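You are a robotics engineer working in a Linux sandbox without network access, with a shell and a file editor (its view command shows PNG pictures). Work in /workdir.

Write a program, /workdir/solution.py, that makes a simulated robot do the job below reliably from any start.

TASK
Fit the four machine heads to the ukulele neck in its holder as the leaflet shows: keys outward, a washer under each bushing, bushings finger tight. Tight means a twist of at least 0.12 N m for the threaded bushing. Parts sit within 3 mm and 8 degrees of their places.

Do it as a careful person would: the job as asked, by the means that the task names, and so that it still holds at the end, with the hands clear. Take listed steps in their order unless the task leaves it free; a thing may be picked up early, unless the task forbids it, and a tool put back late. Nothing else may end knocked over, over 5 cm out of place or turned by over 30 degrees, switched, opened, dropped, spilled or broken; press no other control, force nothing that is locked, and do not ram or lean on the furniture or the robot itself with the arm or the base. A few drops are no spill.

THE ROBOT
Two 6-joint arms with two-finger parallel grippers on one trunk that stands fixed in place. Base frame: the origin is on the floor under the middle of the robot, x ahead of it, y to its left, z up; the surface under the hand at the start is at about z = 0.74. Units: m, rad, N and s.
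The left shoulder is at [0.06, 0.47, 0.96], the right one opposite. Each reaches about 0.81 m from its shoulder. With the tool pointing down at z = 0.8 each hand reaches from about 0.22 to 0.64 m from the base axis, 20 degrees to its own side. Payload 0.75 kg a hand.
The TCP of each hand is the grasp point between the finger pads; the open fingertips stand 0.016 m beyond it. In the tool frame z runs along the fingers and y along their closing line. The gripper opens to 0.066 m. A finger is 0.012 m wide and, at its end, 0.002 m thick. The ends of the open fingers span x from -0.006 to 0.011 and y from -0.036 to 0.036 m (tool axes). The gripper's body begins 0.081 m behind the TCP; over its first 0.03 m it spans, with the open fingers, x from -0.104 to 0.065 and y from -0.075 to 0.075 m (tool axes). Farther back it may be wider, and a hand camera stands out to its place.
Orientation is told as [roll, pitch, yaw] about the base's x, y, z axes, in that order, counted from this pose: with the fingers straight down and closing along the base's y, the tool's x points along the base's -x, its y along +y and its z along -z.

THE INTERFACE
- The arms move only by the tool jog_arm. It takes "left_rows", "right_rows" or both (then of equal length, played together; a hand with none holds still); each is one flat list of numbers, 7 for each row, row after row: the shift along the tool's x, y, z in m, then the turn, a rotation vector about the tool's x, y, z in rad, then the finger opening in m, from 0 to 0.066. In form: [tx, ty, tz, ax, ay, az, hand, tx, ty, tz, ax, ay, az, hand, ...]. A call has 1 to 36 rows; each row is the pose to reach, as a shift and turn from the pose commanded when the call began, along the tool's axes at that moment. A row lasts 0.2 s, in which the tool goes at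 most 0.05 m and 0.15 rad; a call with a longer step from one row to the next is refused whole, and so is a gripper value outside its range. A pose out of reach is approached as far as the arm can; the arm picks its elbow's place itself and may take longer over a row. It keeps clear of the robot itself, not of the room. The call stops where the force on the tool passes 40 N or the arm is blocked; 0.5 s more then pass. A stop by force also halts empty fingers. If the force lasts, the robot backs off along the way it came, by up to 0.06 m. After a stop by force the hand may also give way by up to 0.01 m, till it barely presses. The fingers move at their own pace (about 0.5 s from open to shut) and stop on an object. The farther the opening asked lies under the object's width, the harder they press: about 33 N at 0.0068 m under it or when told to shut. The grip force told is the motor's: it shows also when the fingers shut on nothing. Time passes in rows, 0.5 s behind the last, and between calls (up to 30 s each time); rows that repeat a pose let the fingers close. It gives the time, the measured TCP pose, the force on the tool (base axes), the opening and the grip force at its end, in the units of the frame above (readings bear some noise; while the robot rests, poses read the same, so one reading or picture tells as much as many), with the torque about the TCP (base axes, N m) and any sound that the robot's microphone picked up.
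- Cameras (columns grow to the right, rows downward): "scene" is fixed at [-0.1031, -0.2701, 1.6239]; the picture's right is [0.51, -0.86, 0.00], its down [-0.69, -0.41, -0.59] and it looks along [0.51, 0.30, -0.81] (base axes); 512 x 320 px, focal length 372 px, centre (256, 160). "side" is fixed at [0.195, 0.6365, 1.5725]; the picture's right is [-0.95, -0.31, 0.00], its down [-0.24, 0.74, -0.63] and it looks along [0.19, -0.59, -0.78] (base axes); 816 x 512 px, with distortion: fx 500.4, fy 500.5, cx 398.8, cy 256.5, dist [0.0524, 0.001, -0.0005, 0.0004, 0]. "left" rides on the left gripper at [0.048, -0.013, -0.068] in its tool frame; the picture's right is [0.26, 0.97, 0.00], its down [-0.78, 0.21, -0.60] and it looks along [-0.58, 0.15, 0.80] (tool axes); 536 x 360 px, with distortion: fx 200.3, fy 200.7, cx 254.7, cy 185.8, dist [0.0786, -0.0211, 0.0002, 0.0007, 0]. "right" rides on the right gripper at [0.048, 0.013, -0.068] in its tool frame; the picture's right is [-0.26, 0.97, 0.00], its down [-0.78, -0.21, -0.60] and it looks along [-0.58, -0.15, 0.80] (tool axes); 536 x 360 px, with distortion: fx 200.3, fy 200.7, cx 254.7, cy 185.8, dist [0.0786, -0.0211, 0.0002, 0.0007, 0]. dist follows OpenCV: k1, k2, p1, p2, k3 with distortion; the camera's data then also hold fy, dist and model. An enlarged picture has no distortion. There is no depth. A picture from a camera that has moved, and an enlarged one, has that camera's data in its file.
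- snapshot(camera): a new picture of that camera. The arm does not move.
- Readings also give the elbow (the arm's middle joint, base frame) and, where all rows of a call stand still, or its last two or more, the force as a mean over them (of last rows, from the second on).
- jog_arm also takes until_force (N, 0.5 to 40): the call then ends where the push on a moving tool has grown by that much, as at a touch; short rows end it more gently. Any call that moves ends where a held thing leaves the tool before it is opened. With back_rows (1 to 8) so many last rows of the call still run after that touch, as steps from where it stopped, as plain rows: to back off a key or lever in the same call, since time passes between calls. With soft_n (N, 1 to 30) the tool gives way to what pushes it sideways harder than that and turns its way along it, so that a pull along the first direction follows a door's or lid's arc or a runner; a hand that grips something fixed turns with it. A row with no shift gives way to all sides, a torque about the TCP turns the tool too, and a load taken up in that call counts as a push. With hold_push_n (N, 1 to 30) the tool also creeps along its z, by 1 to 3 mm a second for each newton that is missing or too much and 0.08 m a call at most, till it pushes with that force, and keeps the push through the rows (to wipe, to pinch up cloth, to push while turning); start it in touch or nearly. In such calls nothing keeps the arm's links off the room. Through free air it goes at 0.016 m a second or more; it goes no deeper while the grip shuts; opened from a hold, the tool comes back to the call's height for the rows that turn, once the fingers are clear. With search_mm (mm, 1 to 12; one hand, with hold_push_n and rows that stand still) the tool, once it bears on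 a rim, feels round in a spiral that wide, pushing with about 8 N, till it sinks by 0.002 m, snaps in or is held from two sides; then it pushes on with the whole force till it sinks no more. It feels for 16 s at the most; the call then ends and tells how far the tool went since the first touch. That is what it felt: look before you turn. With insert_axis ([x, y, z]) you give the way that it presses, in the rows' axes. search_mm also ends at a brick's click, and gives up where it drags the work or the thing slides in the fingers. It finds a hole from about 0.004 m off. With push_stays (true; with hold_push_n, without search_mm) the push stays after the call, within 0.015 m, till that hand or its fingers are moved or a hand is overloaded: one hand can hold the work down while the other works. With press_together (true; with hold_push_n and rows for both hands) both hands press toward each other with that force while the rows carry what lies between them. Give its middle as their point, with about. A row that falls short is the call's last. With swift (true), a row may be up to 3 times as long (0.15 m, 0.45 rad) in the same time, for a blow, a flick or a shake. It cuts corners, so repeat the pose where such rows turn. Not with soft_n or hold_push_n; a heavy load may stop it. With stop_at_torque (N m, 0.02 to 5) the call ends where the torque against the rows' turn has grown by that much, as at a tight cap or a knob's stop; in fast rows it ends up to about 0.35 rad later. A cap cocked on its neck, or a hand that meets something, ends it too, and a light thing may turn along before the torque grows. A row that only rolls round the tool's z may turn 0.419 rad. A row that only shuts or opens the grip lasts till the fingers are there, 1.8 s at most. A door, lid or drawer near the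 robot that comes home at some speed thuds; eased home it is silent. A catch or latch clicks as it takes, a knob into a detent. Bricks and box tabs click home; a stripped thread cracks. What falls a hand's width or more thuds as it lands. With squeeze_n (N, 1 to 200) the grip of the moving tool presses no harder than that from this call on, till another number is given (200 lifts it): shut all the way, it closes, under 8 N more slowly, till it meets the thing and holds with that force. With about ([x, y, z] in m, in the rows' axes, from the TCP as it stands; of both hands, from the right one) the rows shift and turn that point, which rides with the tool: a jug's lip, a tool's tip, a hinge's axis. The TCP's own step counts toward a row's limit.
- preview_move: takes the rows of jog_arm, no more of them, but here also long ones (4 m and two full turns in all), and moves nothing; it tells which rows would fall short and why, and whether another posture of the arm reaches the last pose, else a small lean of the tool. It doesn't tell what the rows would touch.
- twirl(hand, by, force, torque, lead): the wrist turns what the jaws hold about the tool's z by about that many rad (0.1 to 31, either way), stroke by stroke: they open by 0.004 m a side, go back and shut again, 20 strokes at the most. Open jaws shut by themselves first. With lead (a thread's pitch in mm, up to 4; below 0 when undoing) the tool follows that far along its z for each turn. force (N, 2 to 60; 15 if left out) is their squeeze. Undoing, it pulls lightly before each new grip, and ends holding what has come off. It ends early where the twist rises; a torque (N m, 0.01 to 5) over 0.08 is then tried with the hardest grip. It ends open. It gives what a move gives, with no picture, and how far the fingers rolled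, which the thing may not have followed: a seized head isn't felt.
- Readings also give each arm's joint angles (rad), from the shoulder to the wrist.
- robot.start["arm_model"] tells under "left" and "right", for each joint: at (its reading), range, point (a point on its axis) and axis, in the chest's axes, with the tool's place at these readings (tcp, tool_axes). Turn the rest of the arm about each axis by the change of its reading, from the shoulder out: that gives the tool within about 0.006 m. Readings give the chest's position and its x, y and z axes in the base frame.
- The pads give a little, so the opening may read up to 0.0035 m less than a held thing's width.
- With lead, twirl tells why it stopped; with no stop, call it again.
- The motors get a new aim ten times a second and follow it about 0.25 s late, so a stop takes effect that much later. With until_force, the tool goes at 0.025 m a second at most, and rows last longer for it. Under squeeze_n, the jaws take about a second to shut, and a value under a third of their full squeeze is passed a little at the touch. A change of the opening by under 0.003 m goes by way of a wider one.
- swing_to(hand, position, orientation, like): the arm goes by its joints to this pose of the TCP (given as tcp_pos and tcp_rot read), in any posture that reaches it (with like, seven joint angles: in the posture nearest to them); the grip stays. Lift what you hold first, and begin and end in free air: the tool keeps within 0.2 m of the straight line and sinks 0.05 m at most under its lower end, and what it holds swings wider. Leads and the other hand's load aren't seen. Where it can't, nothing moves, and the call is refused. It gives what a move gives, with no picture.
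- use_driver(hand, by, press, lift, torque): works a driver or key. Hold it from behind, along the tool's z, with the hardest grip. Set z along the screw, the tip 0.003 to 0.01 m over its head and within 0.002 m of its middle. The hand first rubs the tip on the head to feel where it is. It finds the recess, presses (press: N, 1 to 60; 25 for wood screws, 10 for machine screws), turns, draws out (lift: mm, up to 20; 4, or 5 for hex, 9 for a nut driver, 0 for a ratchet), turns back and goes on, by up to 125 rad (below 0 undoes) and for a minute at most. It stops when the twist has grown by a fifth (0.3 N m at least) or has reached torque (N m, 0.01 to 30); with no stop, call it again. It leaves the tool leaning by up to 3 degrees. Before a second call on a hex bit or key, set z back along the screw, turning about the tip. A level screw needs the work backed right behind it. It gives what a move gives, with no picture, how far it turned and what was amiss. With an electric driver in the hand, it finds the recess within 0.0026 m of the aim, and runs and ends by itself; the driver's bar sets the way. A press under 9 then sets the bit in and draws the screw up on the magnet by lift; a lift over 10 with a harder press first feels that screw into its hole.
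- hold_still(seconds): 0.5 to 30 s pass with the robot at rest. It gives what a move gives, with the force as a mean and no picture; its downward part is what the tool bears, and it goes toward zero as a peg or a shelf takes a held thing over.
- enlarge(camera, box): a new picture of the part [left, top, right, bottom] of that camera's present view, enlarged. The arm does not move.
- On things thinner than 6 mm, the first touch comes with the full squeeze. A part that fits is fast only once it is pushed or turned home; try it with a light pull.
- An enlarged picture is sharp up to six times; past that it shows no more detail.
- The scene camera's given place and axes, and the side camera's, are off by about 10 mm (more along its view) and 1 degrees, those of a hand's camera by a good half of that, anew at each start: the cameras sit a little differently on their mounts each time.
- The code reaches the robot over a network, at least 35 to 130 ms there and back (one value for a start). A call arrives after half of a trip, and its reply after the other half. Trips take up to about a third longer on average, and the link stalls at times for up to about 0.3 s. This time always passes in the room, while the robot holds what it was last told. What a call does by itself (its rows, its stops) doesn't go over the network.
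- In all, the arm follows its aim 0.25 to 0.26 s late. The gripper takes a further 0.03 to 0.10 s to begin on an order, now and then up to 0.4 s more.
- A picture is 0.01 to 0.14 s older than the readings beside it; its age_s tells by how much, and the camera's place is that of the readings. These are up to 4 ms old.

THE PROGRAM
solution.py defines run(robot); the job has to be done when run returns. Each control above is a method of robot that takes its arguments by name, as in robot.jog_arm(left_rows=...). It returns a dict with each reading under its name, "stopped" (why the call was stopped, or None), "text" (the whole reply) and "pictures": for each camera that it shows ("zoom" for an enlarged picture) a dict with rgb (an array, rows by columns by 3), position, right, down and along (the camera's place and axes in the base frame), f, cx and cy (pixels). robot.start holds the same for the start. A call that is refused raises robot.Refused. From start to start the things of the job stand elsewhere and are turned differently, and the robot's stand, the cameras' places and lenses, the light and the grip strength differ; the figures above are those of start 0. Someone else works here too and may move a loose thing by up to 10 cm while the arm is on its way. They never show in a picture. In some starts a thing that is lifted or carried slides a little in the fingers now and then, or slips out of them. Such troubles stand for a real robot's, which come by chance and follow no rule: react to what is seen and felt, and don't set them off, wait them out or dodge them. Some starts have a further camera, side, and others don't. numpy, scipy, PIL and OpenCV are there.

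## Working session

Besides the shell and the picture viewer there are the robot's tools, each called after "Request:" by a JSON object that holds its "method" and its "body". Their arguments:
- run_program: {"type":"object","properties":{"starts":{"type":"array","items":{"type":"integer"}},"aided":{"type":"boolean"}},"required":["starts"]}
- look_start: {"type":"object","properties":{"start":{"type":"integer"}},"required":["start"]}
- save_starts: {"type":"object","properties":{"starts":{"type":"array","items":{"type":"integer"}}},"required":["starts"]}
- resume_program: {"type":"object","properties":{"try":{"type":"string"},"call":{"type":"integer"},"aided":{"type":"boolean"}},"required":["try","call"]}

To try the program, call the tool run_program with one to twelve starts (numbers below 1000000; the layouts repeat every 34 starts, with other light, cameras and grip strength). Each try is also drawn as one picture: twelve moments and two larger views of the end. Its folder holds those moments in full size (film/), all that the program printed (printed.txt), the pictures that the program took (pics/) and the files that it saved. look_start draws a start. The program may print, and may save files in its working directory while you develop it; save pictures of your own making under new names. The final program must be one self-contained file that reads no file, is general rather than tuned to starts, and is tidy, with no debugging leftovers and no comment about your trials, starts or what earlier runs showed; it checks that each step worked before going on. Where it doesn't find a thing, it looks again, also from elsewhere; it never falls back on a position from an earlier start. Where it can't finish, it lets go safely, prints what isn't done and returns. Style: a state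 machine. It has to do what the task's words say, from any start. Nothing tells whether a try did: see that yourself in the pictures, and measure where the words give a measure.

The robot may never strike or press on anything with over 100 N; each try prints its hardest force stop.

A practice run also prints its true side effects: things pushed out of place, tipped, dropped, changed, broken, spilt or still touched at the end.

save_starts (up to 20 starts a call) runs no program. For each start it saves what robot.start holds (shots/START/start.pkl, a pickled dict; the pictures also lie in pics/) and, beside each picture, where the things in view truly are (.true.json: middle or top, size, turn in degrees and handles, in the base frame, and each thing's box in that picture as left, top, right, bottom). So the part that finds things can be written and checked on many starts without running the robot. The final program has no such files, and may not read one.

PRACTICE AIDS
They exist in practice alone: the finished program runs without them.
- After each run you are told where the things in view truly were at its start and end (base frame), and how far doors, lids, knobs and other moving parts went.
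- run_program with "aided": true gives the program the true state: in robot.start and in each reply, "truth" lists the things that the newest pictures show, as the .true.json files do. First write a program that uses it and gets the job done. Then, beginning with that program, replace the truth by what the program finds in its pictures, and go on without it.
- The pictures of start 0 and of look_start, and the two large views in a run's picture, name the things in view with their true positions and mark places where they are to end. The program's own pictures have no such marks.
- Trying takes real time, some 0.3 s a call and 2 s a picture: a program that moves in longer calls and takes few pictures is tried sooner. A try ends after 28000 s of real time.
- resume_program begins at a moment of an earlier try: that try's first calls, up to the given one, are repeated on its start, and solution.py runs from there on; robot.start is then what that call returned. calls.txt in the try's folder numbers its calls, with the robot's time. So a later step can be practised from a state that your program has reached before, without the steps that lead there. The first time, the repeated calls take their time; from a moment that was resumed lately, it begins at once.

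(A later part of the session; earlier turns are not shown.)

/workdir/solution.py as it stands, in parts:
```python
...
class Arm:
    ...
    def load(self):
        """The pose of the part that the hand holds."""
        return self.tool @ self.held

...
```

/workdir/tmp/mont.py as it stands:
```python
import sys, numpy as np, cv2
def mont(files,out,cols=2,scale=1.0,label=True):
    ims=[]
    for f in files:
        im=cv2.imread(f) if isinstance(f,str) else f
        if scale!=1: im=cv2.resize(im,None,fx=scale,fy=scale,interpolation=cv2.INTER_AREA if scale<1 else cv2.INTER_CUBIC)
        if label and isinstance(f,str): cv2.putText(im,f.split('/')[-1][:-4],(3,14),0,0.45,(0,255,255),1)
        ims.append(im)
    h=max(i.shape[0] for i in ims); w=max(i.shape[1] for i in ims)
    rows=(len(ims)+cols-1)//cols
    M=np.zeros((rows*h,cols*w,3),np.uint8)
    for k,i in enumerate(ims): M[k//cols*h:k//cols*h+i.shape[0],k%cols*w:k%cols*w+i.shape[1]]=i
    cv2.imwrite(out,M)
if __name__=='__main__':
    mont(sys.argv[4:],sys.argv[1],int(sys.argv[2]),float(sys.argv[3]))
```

Request:
{"method": "run_program", "body": {"starts": [273,275,278,280,282,284,287,291,297,303], "aided": false}}

```text
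start 273: the program ran to its end; ended at 2657 s after 1437 calls; force stops 0; side effects: none; picture: runs/045_start273/film.png
truly, at the start (base frame, m): machine head middle [0.478, -0.062, 0.765], turned 20.0 degrees; machine head middle [0.637, -0.077, 0.765], turned -26.0 degrees; machine head middle [0.546, -0.188, 0.765], turned -96.0 degrees; machine head middle [0.238, -0.067, 0.765], turned 171.0 degrees; bass ukulele neck middle [0.333, 0.239, 0.754], turned -97.0 degrees; washer middle [0.319, -0.057, 0.759], turned -87.0 degrees; washer middle [0.322, -0.102, 0.759], turned -87.0 degrees; washer middle [0.324, -0.147, 0.759], turned -87.0 degrees; washer middle [0.327, -0.192, 0.759], turned -87.0 degrees; threaded bushing middle [0.455, -0.126, 0.747], turned -85.0 degrees; threaded bushing middle [0.417, -0.255, 0.747], turned -141.0 degrees; threaded bushing middle [0.323, -0.242, 0.747], turned -106.0 degrees; threaded bushing middle [0.577, -0.106, 0.747], turned -51.0 degrees; washer board middle [0.348, -0.123, 0.749], turned -87.0 degrees
truly, at the end (base frame, m): machine head middle [0.465, 0.044, 0.783], turned 88.0 degrees; machine head middle [0.465, 0.098, 0.783], turned 88.0 degrees; machine head middle [0.545, 0.097, 0.783], turned -92.0 degrees; machine head middle [0.545, 0.043, 0.783], turned -91.0 degrees; bass ukulele neck middle [0.505, 0.225, 0.788], turned -90.0 degrees; washer middle [0.528, 0.043, 0.789], turned -119.0 degrees; washer middle [0.482, 0.043, 0.789], turned -113.0 degrees; washer middle [0.528, 0.097, 0.789], turned -122.0 degrees; washer middle [0.482, 0.097, 0.789], turned 88.0 degrees; threaded bushing middle [0.482, 0.043, 0.789], turned -63.0 degrees; threaded bushing middle [0.528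, 0.097, 0.789], turned -34.0 degrees; threaded bushing middle [0.482, 0.097, 0.789], turned -95.0 degrees; threaded bushing middle [0.528, 0.043, 0.789], turned -61.0 degrees; control knob middle [0.33, 0.55, 0.758], turned -90.0 degrees; control knob middle [0.4, 0.55, 0.758], turned -90.0 degrees; knob board middle [0.365, 0.585, 0.748], turned -90.0 degrees
Pick: the machine head is no longer there.
Place: the machine head has turned in the fingers.
Done: all parts are fitted and the bushings are tight.

start 275: the program ran to its end; ended at 2331 s after 1317 calls; force stops 0; side effects: none; picture: runs/045_start275/film.png
truly, at the start (base frame, m): machine head middle [0.395, -0.065, 0.765], turned 102.0 degrees; machine head middle [0.56, -0.092, 0.765], turned 151.0 degrees; machine head middle [0.457, -0.135, 0.765], turned 111.0 degrees; machine head middle [0.419, -0.217, 0.765], turned 43.0 degrees; bass ukulele neck middle [0.267, 0.272, 0.754], turned -83.0 degrees; washer middle [0.265, -0.083, 0.759], turned -90.0 degrees; washer middle [0.265, -0.128, 0.759], turned -90.0 degrees; washer middle [0.265, -0.173, 0.759], turned -90.0 degrees; washer middle [0.265, -0.218, 0.759], turned -90.0 degrees; threaded bushing middle [0.391, -0.124, 0.749], turned -108.0 degrees; threaded bushing middle [0.503, -0.059, 0.747], turned -141.0 degrees; threaded bushing middle [0.211, -0.13, 0.747], turned -22.0 degrees; threaded bushing middle [0.498, -0.228, 0.747], turned 106.0 degrees; washer board middle [0.29, -0.15, 0.749], turned -90.0 degrees; leaflet middle [0.733, 0.086, 0.873], turned -98.0 degrees
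truly, at the end (base frame, m): machine head middle [0.415, 0.044, 0.783], turned 88.0 degrees; machine head middle [0.415, 0.098, 0.783], turned 88.0 degrees; machine head middle [0.495, 0.097, 0.783], turned -92.0 degrees; machine head middle [0.495, 0.042, 0.783], turned -91.0 degrees; bass ukulele neck middle [0.455, 0.225, 0.788], turned -90.0 degrees; washer middle [0.478, 0.043, 0.789], turned 160.0 degrees; washer middle [0.478, 0.097, 0.789], turned 152.0 degrees; washer middle [0.432, 0.043, 0.789], turned 180.0 degrees; washer middle [0.432, 0.097, 0.789], turned 160.0 degrees; threaded bushing middle [0.432, 0.097, 0.789], turned 54.0 degrees; threaded bushing middle [0.478, 0.043, 0.789], turned 175.0 degrees; threaded bushing middle [0.478, 0.097, 0.789], turned -179.0 degrees; threaded bushing middle [0.432, 0.043, 0.789], turned 119.0 degrees; control knob middle [0.28, 0.55, 0.758], turned -90.0 degrees; control knob middle [0.35, 0.55, 0.758], turned -90.0 degrees; knob board middle [0.315, 0.585, 0.748], turned -90.0 degrees
Done: all parts are fitted and the bushings are tight.

start 278: the program ran to its end; ended at 2060 s after 1129 calls; force stops 0; side effects: none; picture: runs/045_start278/film.png
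truly, at the start (base frame, m): machine head middle [0.635, -0.206, 0.765], turned -104.0 degrees; machine head middle [0.376, -0.279, 0.765], turned 11.0 degrees; machine head middle [0.42, -0.115, 0.765], turned -50.0 degrees; machine head middle [0.514, -0.139, 0.765], turned -112.0 degrees; bass ukulele neck middle [0.274, 0.182, 0.754], turned -91.0 degrees; washer middle [0.258, -0.112, 0.759], turned -96.0 degrees; washer middle [0.253, -0.157, 0.759], turned -96.0 degrees; washer middle [0.249, -0.202, 0.759], turned -96.0 degrees; washer middle [0.244, -0.246, 0.759], turned -96.0 degrees; threaded bushing middle [0.656, -0.268, 0.747], turned 124.0 degrees; threaded bushing middle [0.356, 0.134, 0.747], turned -52.0 degrees; threaded bushing middle [0.474, -0.198, 0.747], turned 57.0 degrees; threaded bushing middle [0.565, -0.215, 0.747], turned 18.0 degrees; washer board middle [0.276, -0.182, 0.749], turned -96.0 degrees; leaflet middle [0.7, 0.081, 0.873], turned -101.0 degrees
truly, at the end (base frame, m): machine head middle [0.495, 0.047, 0.783], turned -92.0 degrees; machine head middle [0.415, -0.006, 0.783], turned 88.0 degrees; machine head middle [0.415, 0.047, 0.783], turned 88.0 degrees; machine head middle [0.495, -0.007, 0.783], turned -92.0 degrees; bass ukulele neck middle [0.455, 0.175, 0.788], turned -90.0 degrees; washer middle [0.478, -0.007, 0.789], turned 171.0 degrees; washer middle [0.478, 0.047, 0.789], turned 157.0 degrees; washer middle [0.432, -0.007, 0.789], turned 144.0 degrees; washer middle [0.432, 0.047, 0.789], turned 174.0 degrees; threaded bushing middle [0.432, 0.047, 0.789], turned 115.0 degrees; threaded bushing middle [0.478, 0.047, 0.789], turned -95.0 degrees; threaded bushing middle [0.478, -0.007, 0.789],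 turned 58.0 degrees; threaded bushing middle [0.432, -0.007, 0.789], turned -3.0 degrees; control knob middle [0.28, 0.5, 0.758], turned -90.0 degrees; control knob middle [0.35, 0.5, 0.758], turned -90.0 degrees; knob board middle [0.315, 0.535, 0.748], turned -90.0 degrees
Done: all parts are fitted and the bushings are tight.

start 280: the program ran to its end; ended at 2515 s after 1502 calls; force stops 0; side effects: none; picture: runs/045_start280/film.png
truly, at the start (base frame, m): machine head middle [0.443, -0.037, 0.765], turned -131.0 degrees; machine head middle [0.628, -0.05, 0.765], turned -19.0 degrees; machine head middle [0.495, -0.131, 0.765], turned -56.0 degrees; machine head middle [0.512, -0.195, 0.765], turned 93.0 degrees; bass ukulele neck middle [0.33, 0.229, 0.754], turned -95.0 degrees; washer middle [0.31, -0.106, 0.759], turned -89.0 degrees; washer middle [0.311, -0.151, 0.759], turned -89.0 degrees; washer middle [0.311, -0.196, 0.759], turned -89.0 degrees; washer middle [0.312, -0.241, 0.759], turned -89.0 degrees; threaded bushing middle [0.61, -0.22, 0.747], turned -61.0 degrees; threaded bushing middle [0.564, -0.053, 0.747], turned -11.0 degrees; threaded bushing middle [0.528, -0.037, 0.747], turned 81.0 degrees; threaded bushing middle [0.423, -0.211, 0.747], turned 5.0 degrees; washer board middle [0.336, -0.173, 0.749], turned -89.0 degrees
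truly, at the end (base frame, m): machine head middle [0.545, 0.043, 0.783], turned -90.0 degrees; machine head middle [0.465, 0.098, 0.783], turned 88.0 degrees; machine head middle [0.545, 0.096, 0.783], turned -92.0 degrees; machine head middle [0.465, 0.043, 0.783], turned 88.0 degrees; bass ukulele neck middle [0.505, 0.225, 0.788], turned -90.0 degrees; washer middle [0.528, 0.043, 0.789], turned -147.0 degrees; washer middle [0.482, 0.043, 0.789], turned 135.0 degrees; washer middle [0.482, 0.097, 0.789], turned -126.0 degrees; washer middle [0.528, 0.097, 0.789], turned -123.0 degrees; threaded bushing middle [0.528, 0.043, 0.79], turned -164.0 degrees; threaded bushing middle [0.482, 0.097, 0.789], turned -2.0 degrees; threaded bushing middle [0.528, 0.097, 0.789], turned 89.0 degrees; threaded bushing middle [0.482, 0.043, 0.789], turned -62.0 degrees; control knob middle [0.33, 0.55, 0.758], turned -90.0 degrees; control knob middle [0.4, 0.55, 0.758], turned -90.0 degrees; knob board middle [0.365, 0.585, 0.748], turned -90.0 degrees
Place: the neck catches on the posts.
Tighten: stopped in row 7 (left hand): the held thing left the tool; the commanded pose is now the measured one.
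Done: all parts are fitted and the bushings are tight.

start 282: the program ran to its end; ended at 3015 s after 1797 calls; force stops 0; side effects: none; picture: runs/045_start282/film.png
truly, at the start (base frame, m): machine head middle [0.412, -0.132, 0.765], turned 84.0 degrees; machine head middle [0.585, -0.235, 0.765], turned 88.0 degrees; machine head middle [0.419, -0.221, 0.765], turned -87.0 degrees; machine head middle [0.565, -0.086, 0.765], turned -16.0 degrees; bass ukulele neck middle [0.245, 0.16, 0.754], turned -88.0 degrees; washer middle [0.282, -0.143, 0.759], turned -90.0 degrees; washer middle [0.281, -0.188, 0.759], turned -90.0 degrees; washer middle [0.281, -0.233, 0.759], turned -90.0 degrees; washer middle [0.281, -0.278, 0.759], turned -90.0 degrees; threaded bushing middle [0.499, -0.105, 0.747], turned -144.0 degrees; threaded bushing middle [0.209, -0.128, 0.747], turned 55.0 degrees; threaded bushing middle [0.617, -0.148, 0.747], turned 115.0 degrees; threaded bushing middle [0.507, -0.164, 0.747], turned 92.0 degrees; washer board middle [0.306, -0.211, 0.749], turned -90.0 degrees; leaflet middle [0.722, 0.146, 0.873], turned -88.0 degrees
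truly, at the end (base frame, m): machine head middle [0.415, -0.007, 0.783], turned 90.0 degrees; machine head middle [0.415, 0.047, 0.783], turned 90.0 degrees; machine head middle [0.495, -0.007, 0.783], turned -90.0 degrees; machine head middle [0.495, 0.047, 0.783], turned -89.0 degrees; bass ukulele neck middle [0.455, 0.175, 0.788], turned -90.0 degrees; washer middle [0.355, -0.085, 0.751], turned 40.0 degrees; washer middle [0.478, -0.007, 0.789], turned 170.0 degrees; washer middle [0.479, 0.048, 0.789], turned 146.0 degrees; washer middle [0.431, -0.007, 0.789], turned 139.0 degrees; threaded bushing middle [0.499, -0.105, 0.747], turned -144.0 degrees; threaded bushing middle [0.209, -0.128, 0.747], turned 55.0 degrees; threaded bushing middle [0.617, -0.148, 0.747], turned 115.0 degrees; threaded bushing middle [0.507, -0.164, 0.747], turned 92.0 degrees; control knob middle [0.28, 0.5, 0.758], turned -90.0 degrees; control knob middle [0.35, 0.5, 0.758], turned -90.0 degrees; switch tip middle [0.28, 0.57, 0.759], turned -90.0 degrees
Place: stopped in row 13 (right hand): the held thing left the tool; the commanded pose is now the measured one.
Pick: the washer has left the fingers.
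Choose: no washer was found.
Choose: no washer was found.
Choose: no washer was found.
Choose: no washer was found.
Choose: no washer was found.
Choose: no washer was found.
Choose: no washer was found.
Choose: no washer was found.
Choose: no washer was found.
Choose: no washer was found.
Choose: no washer was found.
Choose: no washer was found.
Not done - washer: 1 not fitted; bushing: 4 not fitted.

start 284: the program ran to its end; ended at 2666 s after 1526 calls; force stops 0; side effects: none; picture: runs/045_start284/film.png
truly, at the start (base frame, m): machine head middle [0.451, -0.11, 0.765], turned 2.0 degrees; machine head middle [0.618, -0.002, 0.765], turned 69.0 degrees; machine head middle [0.484, -0.012, 0.765], turned -164.0 degrees; machine head middle [0.531, -0.08, 0.765], turned 99.0 degrees; bass ukulele neck middle [0.306, 0.3, 0.754], turned -90.0 degrees; washer middle [0.315, -0.033, 0.759], turned -90.0 degrees; washer middle [0.315, -0.078, 0.759], turned -90.0 degrees; washer middle [0.315, -0.123, 0.759], turned -90.0 degrees; washer middle [0.315, -0.168, 0.759], turned -90.0 degrees; threaded bushing middle [0.26, -0.141, 0.747], turned -137.0 degrees; threaded bushing middle [0.274, 0.046, 0.747], turned -18.0 degrees; threaded bushing middle [0.363, -0.205, 0.747], turned -106.0 degrees; threaded bushing middle [0.408, 0.072, 0.747], turned 93.0 degrees; washer board middle [0.34, -0.1, 0.749], turned -90.0 degrees
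truly, at the end (base frame, m): machine head middle [0.465, 0.093, 0.783], turned 88.0 degrees; machine head middle [0.545, 0.093, 0.783], turned -91.0 degrees; machine head middle [0.545, 0.147, 0.783], turned -92.0 degrees; machine head middle [0.465, 0.147, 0.783], turned 89.0 degrees; bass ukulele neck middle [0.505, 0.275, 0.788], turned -90.0 degrees; washer middle [0.528, 0.093, 0.789], turned -141.0 degrees; washer middle [0.528, 0.147, 0.789], turned -101.0 degrees; washer middle [0.482, 0.147, 0.789], turned -135.0 degrees; washer middle [0.482, 0.093, 0.789], turned -76.0 degrees; threaded bushing middle [0.482, 0.093, 0.789], turned 146.0 degrees; threaded bushing middle [0.528, 0.147, 0.789], turned -85.0 degrees; threaded bushing middle [0.482, 0.147, 0.789], turned 138.0 degrees; threaded bushing middle [0.528, 0.093, 0.789], turned -5.0 degrees; control knob middle [0.33, 0.6, 0.758], turned -90.0 degrees; control knob middle [0.4, 0.6, 0.758], turned -90.0 degrees; knob board middle [0.365, 0.635, 0.748], turned -90.0 degrees
Pick: the machine head has left the fingers.
Done: all parts are fitted and the bushings are tight.

start 287: the program ran to its end; ended at 2523 s after 1428 calls; force stops 0; side effects: none; picture: runs/045_start287/film.png
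truly, at the start (base frame, m): machine head middle [0.496, -0.059, 0.765], turned 126.0 degrees; machine head middle [0.617, -0.063, 0.765], turned -58.0 degrees; machine head middle [0.462, -0.164, 0.765], turned -64.0 degrees; machine head middle [0.595, -0.147, 0.765], turned 112.0 degrees; bass ukulele neck middle [0.347, 0.259, 0.754], turned -87.0 degrees; washer middle [0.315, -0.082, 0.759], turned -90.0 degrees; washer middle [0.315, -0.127, 0.759], turned -90.0 degrees; washer middle [0.315, -0.172, 0.759], turned -90.0 degrees; washer middle [0.315, -0.217, 0.759], turned -90.0 degrees; threaded bushing middle [0.545, -0.231, 0.747], turned -118.0 degrees; threaded bushing middle [0.423, -0.058, 0.747], turned -137.0 degrees; threaded bushing middle [0.471, -0.253, 0.747], turned -77.0 degrees; threaded bushing middle [0.425, -0.213, 0.747], turned 115.0 degrees; washer board middle [0.34, -0.15, 0.749], turned -90.0 degrees
truly, at the end (base frame, m): machine head middle [0.465, 0.044, 0.783], turned 89.0 degrees; machine head middle [0.545, 0.043, 0.783], turned -90.0 degrees; machine head middle [0.545, 0.096, 0.783], turned -92.0 degrees; machine head middle [0.465, 0.097, 0.783], turned 88.0 degrees; bass ukulele neck middle [0.505, 0.225, 0.788], turned -90.0 degrees; washer middle [0.528, 0.043, 0.789], turned -166.0 degrees; washer middle [0.482, 0.043, 0.789], turned -63.0 degrees; washer middle [0.482, 0.097, 0.789], turned 172.0 degrees; washer middle [0.528, 0.097, 0.789], turned -131.0 degrees; threaded bushing middle [0.528, 0.097, 0.789], turned 27.0 degrees; threaded bushing middle [0.528, 0.043, 0.789], turned -149.0 degrees; threaded bushing middle [0.482, 0.043, 0.789], turned -129.0 degrees; threaded bushing middle [0.482, 0.097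, 0.789], turned -141.0 degrees; control knob middle [0.33, 0.55, 0.758], turned -90.0 degrees; control knob middle [0.4, 0.55, 0.758], turned -90.0 degrees; switch tip middle [0.33, 0.62, 0.759], turned -90.0 degrees
Place: the washer has left the fingers.
Place: the bushing has turned in the fingers.
Done: all parts are fitted and the bushings are tight.

start 291: the program ran to its end; ended at 2740 s after 1554 calls; force stops 0; side effects: none; picture: runs/045_start291/film.png
truly, at the start (base frame, m): machine head middle [0.583, -0.198, 0.765], turned -77.0 degrees; machine head middle [0.42, -0.089, 0.765], turned 107.0 degrees; machine head middle [0.507, -0.126, 0.765], turned -100.0 degrees; machine head middle [0.436, -0.223, 0.765], turned 107.0 degrees; bass ukulele neck middle [0.321, 0.203, 0.754], turned -94.0 degrees; washer middle [0.28, -0.101, 0.759], turned -89.0 degrees; washer middle [0.281, -0.146, 0.759], turned -89.0 degrees; washer middle [0.282, -0.191, 0.759], turned -89.0 degrees; washer middle [0.283, -0.236, 0.759], turned -89.0 degrees; threaded bushing middle [0.609, -0.15, 0.747], turned 79.0 degrees; threaded bushing middle [0.603, -0.029, 0.747], turned -59.0 degrees; threaded bushing middle [0.622, 0.028, 0.747], turned -152.0 degrees; threaded bushing middle [0.406, -0.035, 0.747], turned 168.0 degrees; washer board middle [0.306, -0.168, 0.749], turned -89.0 degrees
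truly, at the end (base frame, m): machine head middle [0.545, 0.042, 0.783], turned -91.0 degrees; machine head middle [0.465, 0.043, 0.783], turned 88.0 degrees; machine head middle [0.545, 0.097, 0.783], turned -91.0 degrees; machine head middle [0.465, 0.098, 0.783], turned 88.0 degrees; bass ukulele neck middle [0.505, 0.225, 0.788], turned -90.0 degrees; washer middle [0.528, 0.043, 0.789], turned 163.0 degrees; washer middle [0.482, 0.043, 0.789], turned 117.0 degrees; washer middle [0.482, 0.097, 0.789], turned 161.0 degrees; washer middle [0.528, 0.097, 0.789], turned 71.0 degrees; threaded bushing middle [0.528, 0.097, 0.789], turned 85.0 degrees; threaded bushing middle [0.482, 0.097, 0.789], turned -65.0 degrees; threaded bushing middle [0.528, 0.043, 0.789], turned -100.0 degrees; threaded bushing middle [0.482, 0.043, 0.789], turned -154.0 degrees; control knob middle [0.33, 0.55, 0.758], turned -90.0 degrees; control knob middle [0.4, 0.55, 0.758], turned -90.0 degrees; knob board middle [0.365, 0.585, 0.748], turned -90.0 degrees
Pick: the machine head has left the fingers.
Place: the washer has turned in the fingers.
Place: the washer has turned in the fingers.
Choose: no washer can be taken to its place.
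Done: all parts are fitted and the bushings are tight.

start 297: the program ran to its end; ended at 2201 s after 1264 calls; force stops 0; side effects: none; picture: runs/045_start297/film.png
truly, at the start (base frame, m): machine head middle [0.453, -0.052, 0.765], turned 12.0 degrees; machine head middle [0.516, 0.006, 0.765], turned -177.0 degrees; machine head middle [0.567, -0.177, 0.765], turned -67.0 degrees; machine head middle [0.384, -0.148, 0.765], turned -162.0 degrees; bass ukulele neck middle [0.27, 0.288, 0.754], turned -85.0 degrees; washer middle [0.233, -0.038, 0.759], turned -77.0 degrees; washer middle [0.243, -0.082, 0.759], turned -77.0 degrees; washer middle [0.253, -0.126, 0.759], turned -77.0 degrees; washer middle [0.262, -0.169, 0.759], turned -77.0 degrees; threaded bushing middle [0.298, -0.088, 0.757], turned 81.0 degrees; threaded bushing middle [0.456, 0.026, 0.747], turned 93.0 degrees; threaded bushing middle [0.391, -0.07, 0.747], turned 12.0 degrees; threaded bushing middle [0.34, 0.029, 0.747], turned -125.0 degrees; washer board middle [0.272, -0.098, 0.749], turned -77.0 degrees; leaflet middle [0.66, 0.164, 0.873], turned -91.0 degrees
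truly, at the end (base frame, m): machine head middle [0.415, 0.093, 0.783], turned 88.0 degrees; machine head middle [0.495, 0.093, 0.783], turned -91.0 degrees; machine head middle [0.495, 0.147, 0.783], turned -92.0 degrees; machine head middle [0.415, 0.147, 0.783], turned 88.0 degrees; bass ukulele neck middle [0.456, 0.275, 0.788], turned -90.0 degrees; washer middle [0.478, 0.093, 0.789], turned 57.0 degrees; washer middle [0.432, 0.093, 0.789], turned 49.0 degrees; washer middle [0.432, 0.147, 0.789], turned 58.0 degrees; washer middle [0.478, 0.147, 0.789], turned 75.0 degrees; threaded bushing middle [0.432, 0.093, 0.789], turned 87.0 degrees; threaded bushing middle [0.478, 0.147, 0.789], turned 117.0 degrees; threaded bushing middle [0.432, 0.147, 0.789], turned -2.0 degrees; threaded bushing middle [0.478, 0.093, 0.789], turned -151.0 degrees; control knob middle [0.28, 0.6, 0.758], turned -90.0 degrees; control knob middle [0.35, 0.6, 0.758], turned -90.0 degrees; knob board middle [0.315, 0.635, 0.748], turned -90.0 degrees
Done: all parts are fitted and the bushings are tight.

start 303: the program ran to its end; ended at 3135 s after 1739 calls; force stops 0; side effects: none; picture: runs/045_start303/film.png
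truly, at the start (base frame, m): machine head middle [0.563, -0.123, 0.765], turned -95.0 degrees; machine head middle [0.541, -0.316, 0.765], turned -92.0 degrees; machine head middle [0.463, -0.275, 0.765], turned -15.0 degrees; machine head middle [0.614, -0.225, 0.765], turned 99.0 degrees; bass ukulele neck middle [0.328, 0.129, 0.754], turned -99.0 degrees; washer middle [0.324, -0.195, 0.759], turned -96.0 degrees; washer middle [0.319, -0.24, 0.759], turned -96.0 degrees; washer middle [0.314, -0.285, 0.759], turned -96.0 degrees; washer middle [0.309, -0.329, 0.759], turned -96.0 degrees; threaded bushing middle [0.547, -0.195, 0.747], turned -159.0 degrees; threaded bushing middle [0.243, -0.318, 0.747], turned -2.0 degrees; threaded bushing middle [0.386, -0.134, 0.747], turned 14.0 degrees; threaded bushing middle [0.439, -0.228, 0.747], turned -178.0 degrees; washer board middle [0.341, -0.265, 0.749], turned -96.0 degrees
truly, at the end (base frame, m): machine head middle [0.545, -0.003, 0.783], turned -90.0 degrees; machine head middle [0.545, -0.057, 0.783], turned -91.0 degrees; machine head middle [0.465, -0.003, 0.783], turned 89.0 degrees; machine head middle [0.465, -0.056, 0.783], turned 88.0 degrees; bass ukulele neck middle [0.505, 0.125, 0.788], turned -90.0 degrees; washer middle [0.528, -0.003, 0.789], turned 134.0 degrees; washer middle [0.482, -0.003, 0.789], turned 106.0 degrees; washer middle [0.528, -0.057, 0.789], turned -88.0 degrees; washer middle [0.482, -0.057, 0.789], turned 127.0 degrees; threaded bushing middle [0.528, -0.003, 0.789], turned 171.0 degrees; threaded bushing middle [0.528, -0.057, 0.789], turned -131.0 degrees; threaded bushing middle [0.482, -0.003, 0.789], turned 18.0 degrees; threaded bushing middle [0.482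, -0.057, 0.789], turned 46.0 degrees; control knob middle [0.33, 0.45, 0.758], turned -90.0 degrees; switch tip middle [0.33, 0.52, 0.759], turned -90.0 degrees; control knob middle [0.4, 0.45, 0.758], turned -90.0 degrees
Pick: stopped in row 4 (left hand): the held thing left the tool; the commanded pose is now the measured one.
Place: the neck catches on the posts.
Tighten: stopped in row 11 (left hand): the held thing left the tool; the commanded pose is now the measured one.
Pick: the bushing is no longer there.
Pick: the bushing doesn't lie as it seemed to.
Done: all parts are fitted and the bushings are tight.
```

```bash
cd /workdir && ls runs/045_start280 runs/045_start280/film | head -50; ls runs/045_start280/pics | tail -5; cat runs/045_start280/printed.txt; head -c 1500 runs/045_start280/calls.txt; echo; tail -n 30 runs/045_start280/calls.txt | cut -c1-260
```

```text
runs/045_start280:
calls.txt
film
film.png
pics
printed.txt
solution.py

runs/045_start280/film:
00_0s.png
01_58s.png
02_117s.png
03_244s.png
04_387s.png
05_601s.png
06_826s.png
07_1021s.png
08_1258s.png
09_1717s.png
10_2113s.png
11_2515s.png
960_zoom.png
986_zoom.json
986_zoom.png
987_zoom.json
987_zoom.png
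Place: the neck catches on the posts.
Tighten: stopped in row 7 (left hand): the held thing left the tool; the commanded pose is now the measured one.
Done: all parts are fitted and the bushings are tight.
1 2.4 s jog_arm
2 4.0 s jog_arm
3 4.0 s enlarge
4 5.5 s jog_arm
5 5.6 s enlarge
6 5.9 s enlarge
7 7.4 s jog_arm
8 10.0 s jog_arm
9 10.1 s enlarge
10 16.4 s jog_arm
11 16.5 s enlarge
12 21.4 s jog_arm
13 21.5 s enlarge
14 24.8 s jog_arm
15 24.8 s enlarge
16 30.6 s jog_arm
17 30.7 s enlarge
18 34.0 s jog_arm
19 34.1 s enlarge
20 39.4 s jog_arm
21 39.4 s enlarge
22 44.7 s jog_arm
23 45.7 s jog_arm
24 51.0 s jog_arm
25 51.0 s enlarge
26 54.7 s jog_arm
27 54.8 s enlarge
28 57.6 s jog_arm
29 57.6 s enlarge
30 61.1 s jog_arm
31 61.2 s enlarge
32 65.1 s jog_arm
33 65.1 s enlarge
34 68.0 s jog_arm
35 68.1 s enlarge
36 71.1 s jog_arm
37 71.3 s enlarge
38 77.1 s jog_arm
39 77.2 s enlarge
40 79.3 s enlarge
41 80.2 s enlarge
42 85.7 s jog_arm
43 85.8 s enlarge
44 89.3 s jog_arm
45 89.4 s enlarge
46 93.0 s enlarge
47 93.2 s enlarge
48 93.4 s enlarge
49 93.6 s enlarge
50 96.5 s jog_arm
51 96.6 s enlarge
52 100.6 s enlarge
53 100.9 s enlarge
54 101.3 s enlarge
55 101.7 s enlarge
56 105.0 s jog_arm
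57 105.1 s enlarge
58 110.7 s jog_arm
59 114.1 s jog_arm
60 114.2 s enlarge
61 117.5 s enlarge
62 117.8 s enlarge
63 118.2 s enlarge
64 118.6 s enlarge
65 118.9 s enlarge
66 119.2 s enlarge
67 119.5 s enlarge
68 122.2 s jog_arm
69 122.2 s enlarge
70 125.5 s enlarge
71 129.4 s jog_arm
72 129.4 s enlarge
73 134.9 s jog_arm
74 135.0 s enlarge
75 139.3 s enlarge
76 139.8 s enlarge
77 140.1 s enlarge
78 140.6 s enlarge
79 141.1 s enlarge
80 141.4 s enlarge
81 141.7 s enlarge
82 142.1 s enlarge
83 145.3 
1473 2473.8 s jog_arm
1474 2475.2 s jog_arm
1475 2476.6 s jog_arm
1476 2478.0 s jog_arm
1477 2480.6 s jog_arm
1478 2482.3 s jog_arm
1479 2485.7 s jog_arm
1480 2487.2 s jog_arm
1481 2488.6 s jog_arm
1482 2490.0 s jog_arm
1483 2492.6 s jog_arm
1484 2494.3 s jog_arm
1485 2497.7 s jog_arm
1486 2500.3 s jog_arm
1487 2502.3 s jog_arm
1488 2504.7 s jog_arm
1489 2504.8 s enlarge
1490 2505.0 s enlarge
1491 2506.7 s jog_arm
1492 2507.9 s jog_arm
1493 2509.9 s jog_arm
1494 2509.9 s enlarge
1495 2510.2 s enlarge
1496 2510.3 s enlarge
1497 2510.6 s enlarge
1498 2510.7 s enlarge
1499 2511.0 s enlarge
1500 2511.1 s enlarge
1501 2511.4 s enlarge
1502 2515.0 s jog_arm
```

View /workdir/runs/045_start282/film.png

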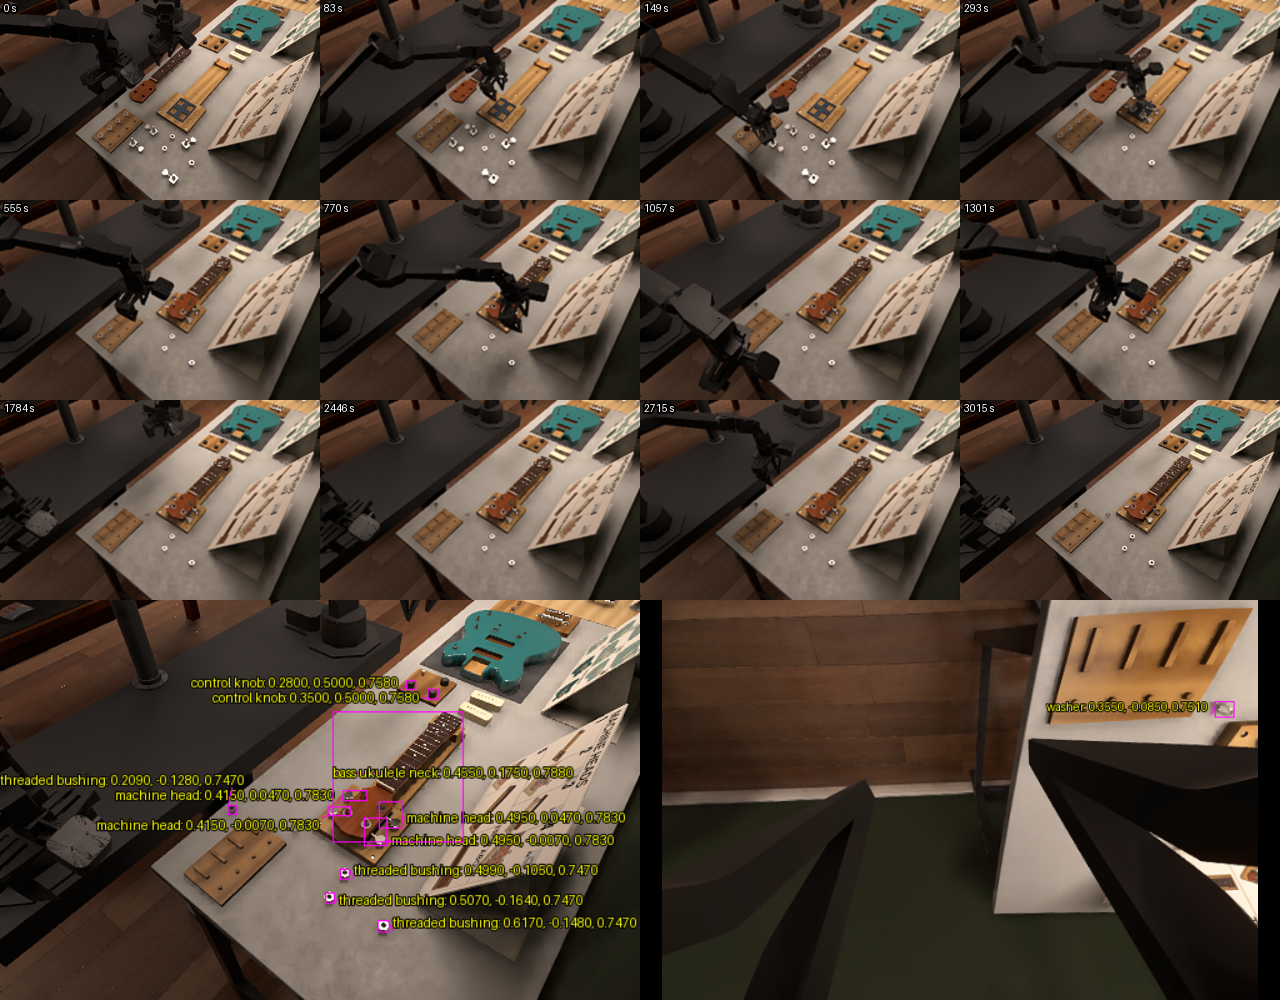

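View /workdir/runs/045_start280/film.png

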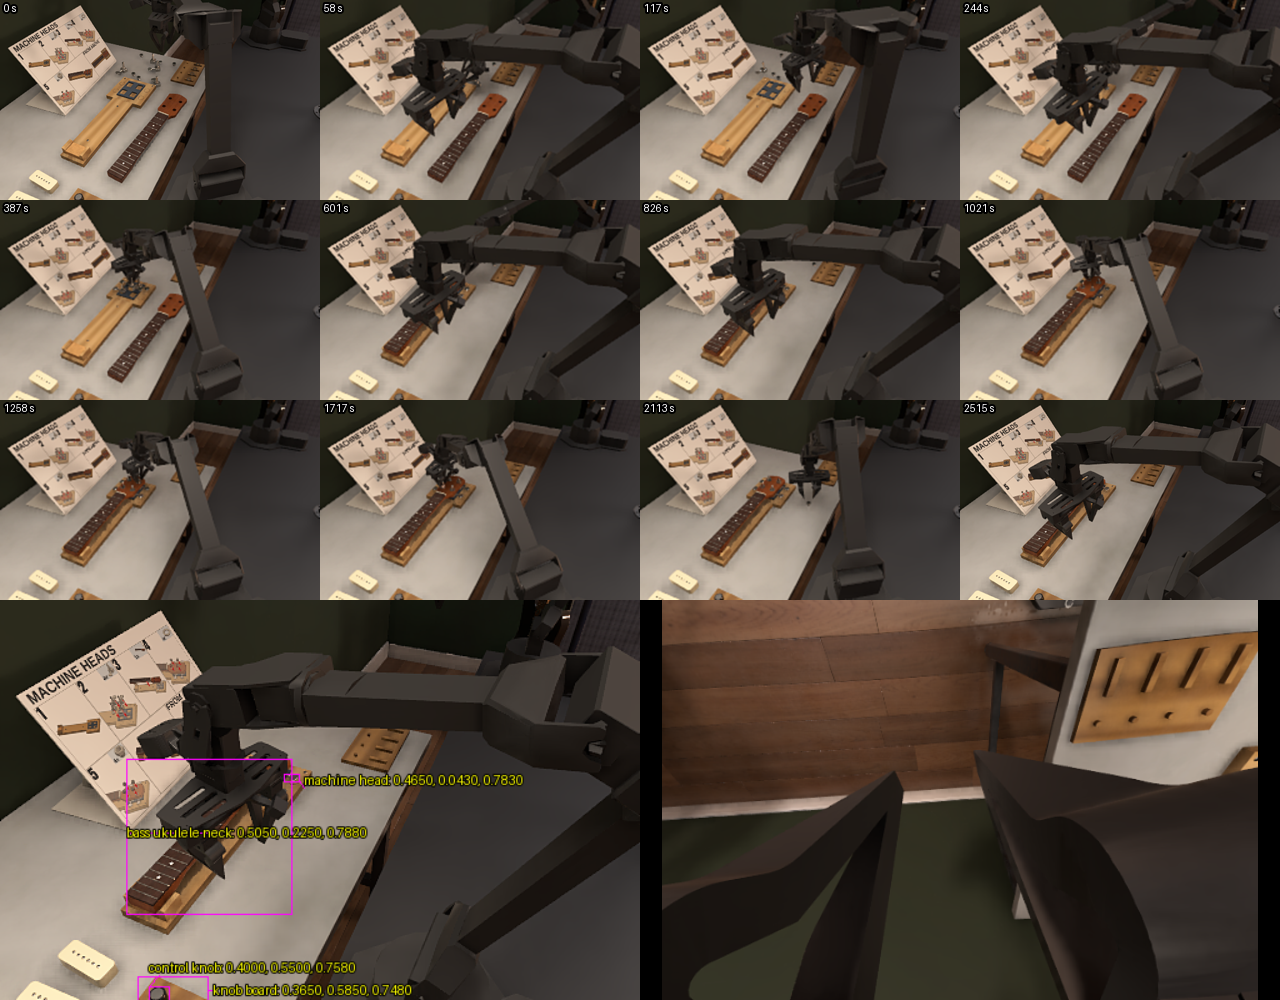

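```bash
cd /workdir && f=$(ls shots/*/pics/*.true.json | head -1); head -c 900 $f; echo; grep -nE "^(BARREL|POST|BODY|HEADS|NECKS|WASHERS|BUSHINGS|BUSHING|WASHER)[ ,]" -A2 solution.py | cut -c1-170; ls runs/045_start280/pics | grep png | sort -n | tail -70 | tr '\n' ' '; python3 - <<'E'
import json,glob,numpy as np,re
rows=[]
for f in glob.glob('/workdir/runs/045_start280/pics/*.json'):
    n=int(re.match(r'(\d+)',f.split('/')[-1]).group(1)); d=json.load(open(f)); rows.append((n,f,d))
rows.sort(key=lambda r:r[0])
print(rows[-1][2])
T={int(l.split()[0]):float(l.split()[1]) for l in open('/workdir/runs/045_start280/calls.txt')}
for n,f,d in rows:
    if T.get(n,0)>1150:
        p=np.array(d['position']);a=np.array(d['along']);r=np.array(d['right']);dn=np.array(d['down'])
        import PIL.Image as I
        w,h=I.open(f.replace('.json','.png')).size
        ray=a+r*(w/2-d['cx'])/d['f']+dn*(h/2-d['cy'])/d['f']
        q=p+ray*(0.795-p[2])/ray[2]
        if abs(q[0]-0.505)<0.05 and abs(q[1]-0.07)<0.06: print(n,T[n],np.round(q[:2],3),round(d['f']),round(p[2],3),end=' | ')
E
```

```text
{"time_s": 0.0, "things": [{"name": "machine head", "centre": [0.552, -0.104, 0.765], "size": [0.03, 0.058, 0.05], "yaw": -102.0, "tilt": 0, "foot_top_z": [0.74, 0.79]}, {"name": "machine head", "centre": [0.383, 0.256, 0.765], "size": [0.03, 0.058, 0.05], "yaw": 158.0, "tilt": 0, "foot_top_z": [0.74, 0.79], "box": [327, 141, 358, 170]}, {"name": "machine head", "centre": [0.485, -0.185, 0.765], "size": [0.03, 0.058, 0.05], "yaw": -84.0, "tilt": 0, "foot_top_z": [0.74, 0.79]}, {"name": "machine head", "centre": [0.467, -0.115, 0.765], "size": [0.03, 0.058, 0.05], "yaw": -118.0, "tilt": 0, "foot_top_z": [0.74, 0.79]}, {"name": "bass ukulele neck", "centre": [0.294, 0.169, 0.754], "size": [0.446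, 0.082, 0.028], "yaw": -89.0, "tilt": 0, "foot_top_z": [0.74, 0.768], "box": [175, 20, 465, 140]}, {"name": "washer", "centre": [0.265, -0.133, 0.759], "size": [0.021, 0.021, 0.002], "yaw": -90.0, 
296:WASHER = Shape([prism(ring(10.5, corners=40), 0, WASHER_TOP, [prism(ring(6.47, corners=40), 0, WASHER_TOP)])])
297-
298-
--
1112:HEADS = Fitting("machine head", 4, HEAD, [-Z, Y, -Y, -X, (0.668, 0, 0.744)], 360, 1.0, 0.36,
1113-                width=9.9, seat=PLATE, entry=NEST,
1114-                holds=[((0, 0, 36), 8, 0)], yaws=any_yaw(10), tilts=range(-70, 71, 10),
--
1116:NECKS = Fitting("neck", 1, NECK, [-Z], 360, 2.5, 0.6, Shape(NECK.solids[::2], step=2.5),
1117-                [pose(X * shift * MM) for shift in range(-30, 31, 10)],
1118-                width=48, seat=PLATE + BODY, entry=PLATE + POST, flats=(90, 270),
--
1121:WASHERS = Fitting("washer", 4, WASHER, [-Z], 10, 0.7, 0.6,
1122-                  width=21, seat=PLATE + BODY + HEADSTOCK, entry=PLATE + POST,
1123-                  holds=[((0, 0, 0.8), 2.5, 0), ((0, 0, 0.8), 0.3, 3)], yaws=any_yaw(10), tilts=range(-45, 46, 5),
--
1125:BUSHINGS = Fitting("bushing", 4, BUSHING, [-Z, Z, Y, (0, 0.931, -0.366)], 60, 0.7, 0.42,
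1126-                   width=17, seat=PLATE + BODY + HEADSTOCK + WASHER_TOP - BARREL, entry=PLATE + POST,
1127-                   flats=range(30, 360, 60), holds=[((0, 0, 10.2), 4, 0), ((0, 0, 6), 4, 1.5)],
1015_zoom.png 1016_zoom.png 1037_zoom.png 1038_zoom.png 1039_zoom.png 1040_zoom.png 1041_zoom.png 1042_zoom.png 1043_zoom.png 1044_zoom.png 1047_zoom.png 1048_zoom.png 1055_zoom.png 1056_zoom.png 1061_zoom.png 1068_zoom.png 1071_zoom.png 1080_zoom.png 1085_zoom.png 1088_zoom.png 1089_zoom.png 1090_zoom.png 1108_zoom.png 1109_zoom.png 1112_zoom.png 1113_zoom.png 1153_zoom.png 1154_zoom.png 1187_zoom.png 1188_zoom.png 1228_zoom.png 1229_zoom.png 1272_zoom.png 1273_zoom.png 1304_zoom.png 1305_zoom.png 1324_zoom.png 1325_zoom.png 1330_zoom.png 1336_zoom.png 1339_zoom.png 1353_zoom.png 1360_zoom.png 1363_zoom.png 1364_zoom.png 1365_zoom.png 1373_zoom.png 1374_zoom.png 1377_zoom.png 1378_zoom.png 1414_zoom.png 1415_zoom.png 1448_zoom.png 1449_zoom.png 1481_zoom.png 1482_zoom.png 1510_zoom.png 1511_zoom.png 1539_zoom.png 1540_zoom.png 1560_zoom.png 1561_zoom.png 1565_zoom.png 1566_zoom.png 1567_zoom.png 1568_zoom.png 1569_zoom.png 1570_zoom.png 1571_zoom.png 1572_zoom.png {'position': [0.4277, 0.121, 0.9198], 'right': [0.4776, 0.8734, -0.0957], 'down': [0.5771, -0.2298, 0.7836], 'along': [0.6624, -0.4295, -0.6138], 'f': 966.3, 'cx': 231.4, 'cy': 717.4, 'age_s': 0.038}
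788 1200.6 [0.498 0.038] 334 0.852 | 789 1201.6 [0.516 0.039] 789 0.852 | 824 1258.0 [0.498 0.038] 335 0.852 | 825 1260.7 [0.516 0.04 ] 789 0.852 | 839 1290.3 [0.524 0.072] 1078 0.891 | 840 1292.3 [0.48  0.045] 421 0.891 | 841 1293.7 [0.477 0.037] 763 0.891 | 861 1343.2 [0.47  0.038] 367 0.871 | 862 1345.8 [0.478 0.037] 753 0.871 | 866 1350.4 [0.46  0.041] 341 0.886 | 867 1352.3 [0.469 0.039] 910 0.886 | 896 1414.0 [0.46  0.041] 319 0.868 | 897 1415.8 [0.47 0.04] 784 0.868 | 924 1476.6 [0.459 0.041] 319 0.867 | 925 1476.7 [0.47 0.04] 783 0.867 | 959 1544.8 [0.459 0.041] 313 0.865 | 960 1546.2 [0.469 0.04 ] 766 0.865 | 986 1584.7 [0.458 0.042] 309 0.864 | 987 1586.5 [0.469 0.04 ] 772 0.864 | 1015 1631.7 [0.458 0.042] 309 0.862 | 1016 1636.1 [0.469 0.041] 749 0.862 | 1037 1656.3 [0.519 0.056] 752 0.88 | 1038 1657.1 [0.522 0.041] 1200 0.88 | 1039 1658.0 [0.471 0.055] 776 0.88 | 1040 1658.7 [0.477 0.042] 1207 0.88 | 1041 1660.7 [0.516 0.108] 452 0.88 | 1042 1662.7 [0.521 0.098] 1129 0.88 | 1043 1664.3 [0.47  0.116] 463 0.879 | 1044 1665.9 [0.478 0.099] 1220 0.879 | 1047 1667.3 [0.465 0.036] 374 0.897 | 1048 1669.1 [0.469 0.039] 926 0.897 | 1055 1676.8 [0.459 0.041] 314 0.865 | 1056 1678.5 [0.469 0.041] 764 0.865 | 1088 1745.8 [0.538 0.071] 1149 0.902 | 1089 1745.8 [0.509 0.083] 377 0.902 | 1090 1746.0 [0.516 0.09 ] 1002 0.902 | 1108 1784.4 [0.506 0.084] 355 0.89 | 1109 1785.8 [0.516 0.09 ] 951 0.891 | 1112 1791.3 [0.511 0.083] 388 0.9 | 1113 1793.1 [0.517 0.09 ] 960 0.9 | 1153 1870.1 [0.503 0.087] 323 0.868 | 1154 1871.5 [0.516 0.092] 818 0.868 | 1187 1931.0 [0.503 0.087] 322 0.866 | 1188 1932.8 [0.516 0.092] 797 0.866 | 1228 2015.4 [0.502 0.088] 316 0.864 | 1229 2016.8 [0.516 0.092] 790 0.864 | 1272 2091.5 [0.502 0.087] 318 0.865 | 1273 2092.7 [0.516 0.092] 799 0.865 | 1304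 2135.7 [0.502 0.087] 315 0.862 | 1305 2135.8 [0.516 0.092] 780 0.862 | 1324 2162.8 [0.504 0.086] 320 0.865 | 1325 2164.6 [0.517 0.092] 775 0.865 | 1363 2245.4 [0.489 0.071] 1113 0.909 | 1364 2247.2 [0.463 0.084] 371 0.909 | 1365 2250.4 [0.469 0.089] 1051 0.909 | 1373 2269.1 [0.461 0.084] 351 0.898 | 1374 2269.8 [0.47 0.09] 1001 0.898 | 1377 2275.4 [0.462 0.084] 363 0.91 | 1378 2277.7 [0.47 0.09] 1093 0.91 | 1414 2347.5 [0.458 0.084] 302 0.876 | 1415 2350.1 [0.47  0.091] 845 0.876 | 1448 2422.0 [0.459 0.084] 301 0.875 | 1449 2423.8 [0.47  0.091] 826 0.875 | 1481 2488.6 [0.458 0.085] 298 0.873 | 1482 2490.0 [0.469 0.091] 825 0.873 | 
```

```bash
cd /workdir && P=runs/045_start280/pics && ls $P | grep png | sort -n | awk -F_ '$1>560 && $1<900{printf "%s ",$1}'; echo; python3 tmp/mont.py tmp/m280.png 4 1 $P/789_zoom.png $P/825_zoom.png $P/1038_zoom.png $P/1040_zoom.png $P/1566_zoom.png $P/1568_zoom.png $P/1570_zoom.png $P/1572_zoom.png; sed -n 255,300p solution.py; grep -nE "^(PLATE|WASHER_TOP|.*BARREL.*=)" solution.py | head
```

```text
572 583 586 587 588 598 599 600 609 610 614 615 616 617 618 619 620 621 625 631 634 635 636 647 648 653 654 689 690 718 719 753 754 788 789 824 825 830 835 839 840 841 861 862 866 867 896 897 
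    return Shape([prism(oblong(11.7, 14.7, radius=4.4), 0, BODY), prism(ring(5.7), BODY, 23.5, rims=UPPER),
                  prism(ring(4.95), 23.5, 40, rims=()), prism(ring(4.95), 46.5, 48, rims=()),
                  prism(ring(4.95), 48, POST, top=ring(3.8), rims=UPPER), Solid(*stem, rims=()),
                  prism(key, 8.7, 12.8)], step=1.2)


def neck_shape():
    outline = mirrored([(-71, 23), (-63.8, 25.8), (-49.7, 38.7), (0, 37.8), (46, 40.3), (55.2, 39), (68.1, 6)])
    frets = -78 - 520 * (1 - 2 ** (-np.arange(1, 15) / 12))
    return Shape([prism(outline, 0, HEADSTOCK, [prism(ring(7.05, post), 0, HEADSTOCK) for post in POSTS], UPPER),
                  prism(mirrored([(-377.5, 26.4), (-78, 22)]), 0, 24.9, rims=UPPER),
                  prism(box(-78, -74, -22, 22), 21, 27.6, rims=UPPER)],
                 [drawn(at([(x + side, -21), (x + side, 21)], 25.6), False) for x in frets for side in (-0.9, 0.9)],
                 step=2.5)


def board_shape():
    return Shape([prism(oblong(90, 55), 0, 10, rims=UPPER)]
                 + [prism(oblong(3.75, 20, ridge), 10, 18, rims=UPPER) for ridge in RIDGES]
                 + [prism(ring(4, (x, 28), 16), 10, 18, rims=UPPER) for x, _ in RIDGES], step=3)


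def bushing_shape():
    """The hexagon's corners lie on x, so its flats face y."""
    return Shape([prism(ring(9.82, corners=6), BARREL, HEX, [prism(ring(5.2), BARREL, HEX, rims=UPPER)]),
                  prism(ring(5.75), 0, BARREL, [prism(ring(5.2), 0, BARREL, rims=("lower",))])], step=0.8)


def leaflet_shape():
    """The lower half of the leaning card with its print, from the middle of its foot; it leans along y."""
    lines = [[(-211, 140), (-211, 0), (211, 0), (211, 140)], [(-202, 139.5), (202, 139.5)],
             *([(x, 7), (x, 139.5)] for x in (-101, 51)),
             [(152, 52), (57, 52), (57, 79), (152, 79), (152, 89), (196, 89), (196, 40), (152, 40)]]
    return Shape([], [drawn(at(line, 0) @ turn(X * 60 * DEG).T, False) for line in lines], step=6)


HOLDER, TAIL, HEAD, NECK = holder_shape(), tail_shape(), head_shape(), neck_shape()
BOARD, BUSHING, LEAFLET = board_shape(), bushing_shape(), leaflet_shape()
LEAFLET_STEPS = [prism(box(-215, 215, y - 3, 195), 0, (y + 8) * np.tan(60 * DEG)) for y in range(0, 150, 8)]
HOLES = Shape([], [drawn(at(ring(7.05, post), HEADSTOCK)) for post in POSTS], step=1.2)
POST_TOP = Shape([prism(ring(4.95), 32, 40, rims=()), *HEAD.solids[3:5]], step=0.6)
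WASHER = Shape([prism(ring(10.5, corners=40), 0, WASHER_TOP, [prism(ring(6.47, corners=40), 0, WASHER_TOP)])])


def hand_solids(gap):
    """Each finger's tip and root, in the tool frame."""
233:PLATE, NEST, BODY, POST, HEADSTOCK, WASHER_TOP, BARREL, HEX = 18.0, 24.0, 16.0, 50.0, 14.0, 1.6, 7.0, 13.5
279:    return Shape([prism(ring(9.82, corners=6), BARREL, HEX, [prism(ring(5.2), BARREL, HEX, rims=UPPER)]),
280:                  prism(ring(5.75), 0, BARREL, [prism(ring(5.2), 0, BARREL, rims=("lower",))])], step=0.8)
1126:                   width=17, seat=PLATE + BODY + HEADSTOCK + WASHER_TOP - BARREL, entry=PLATE + POST,
```

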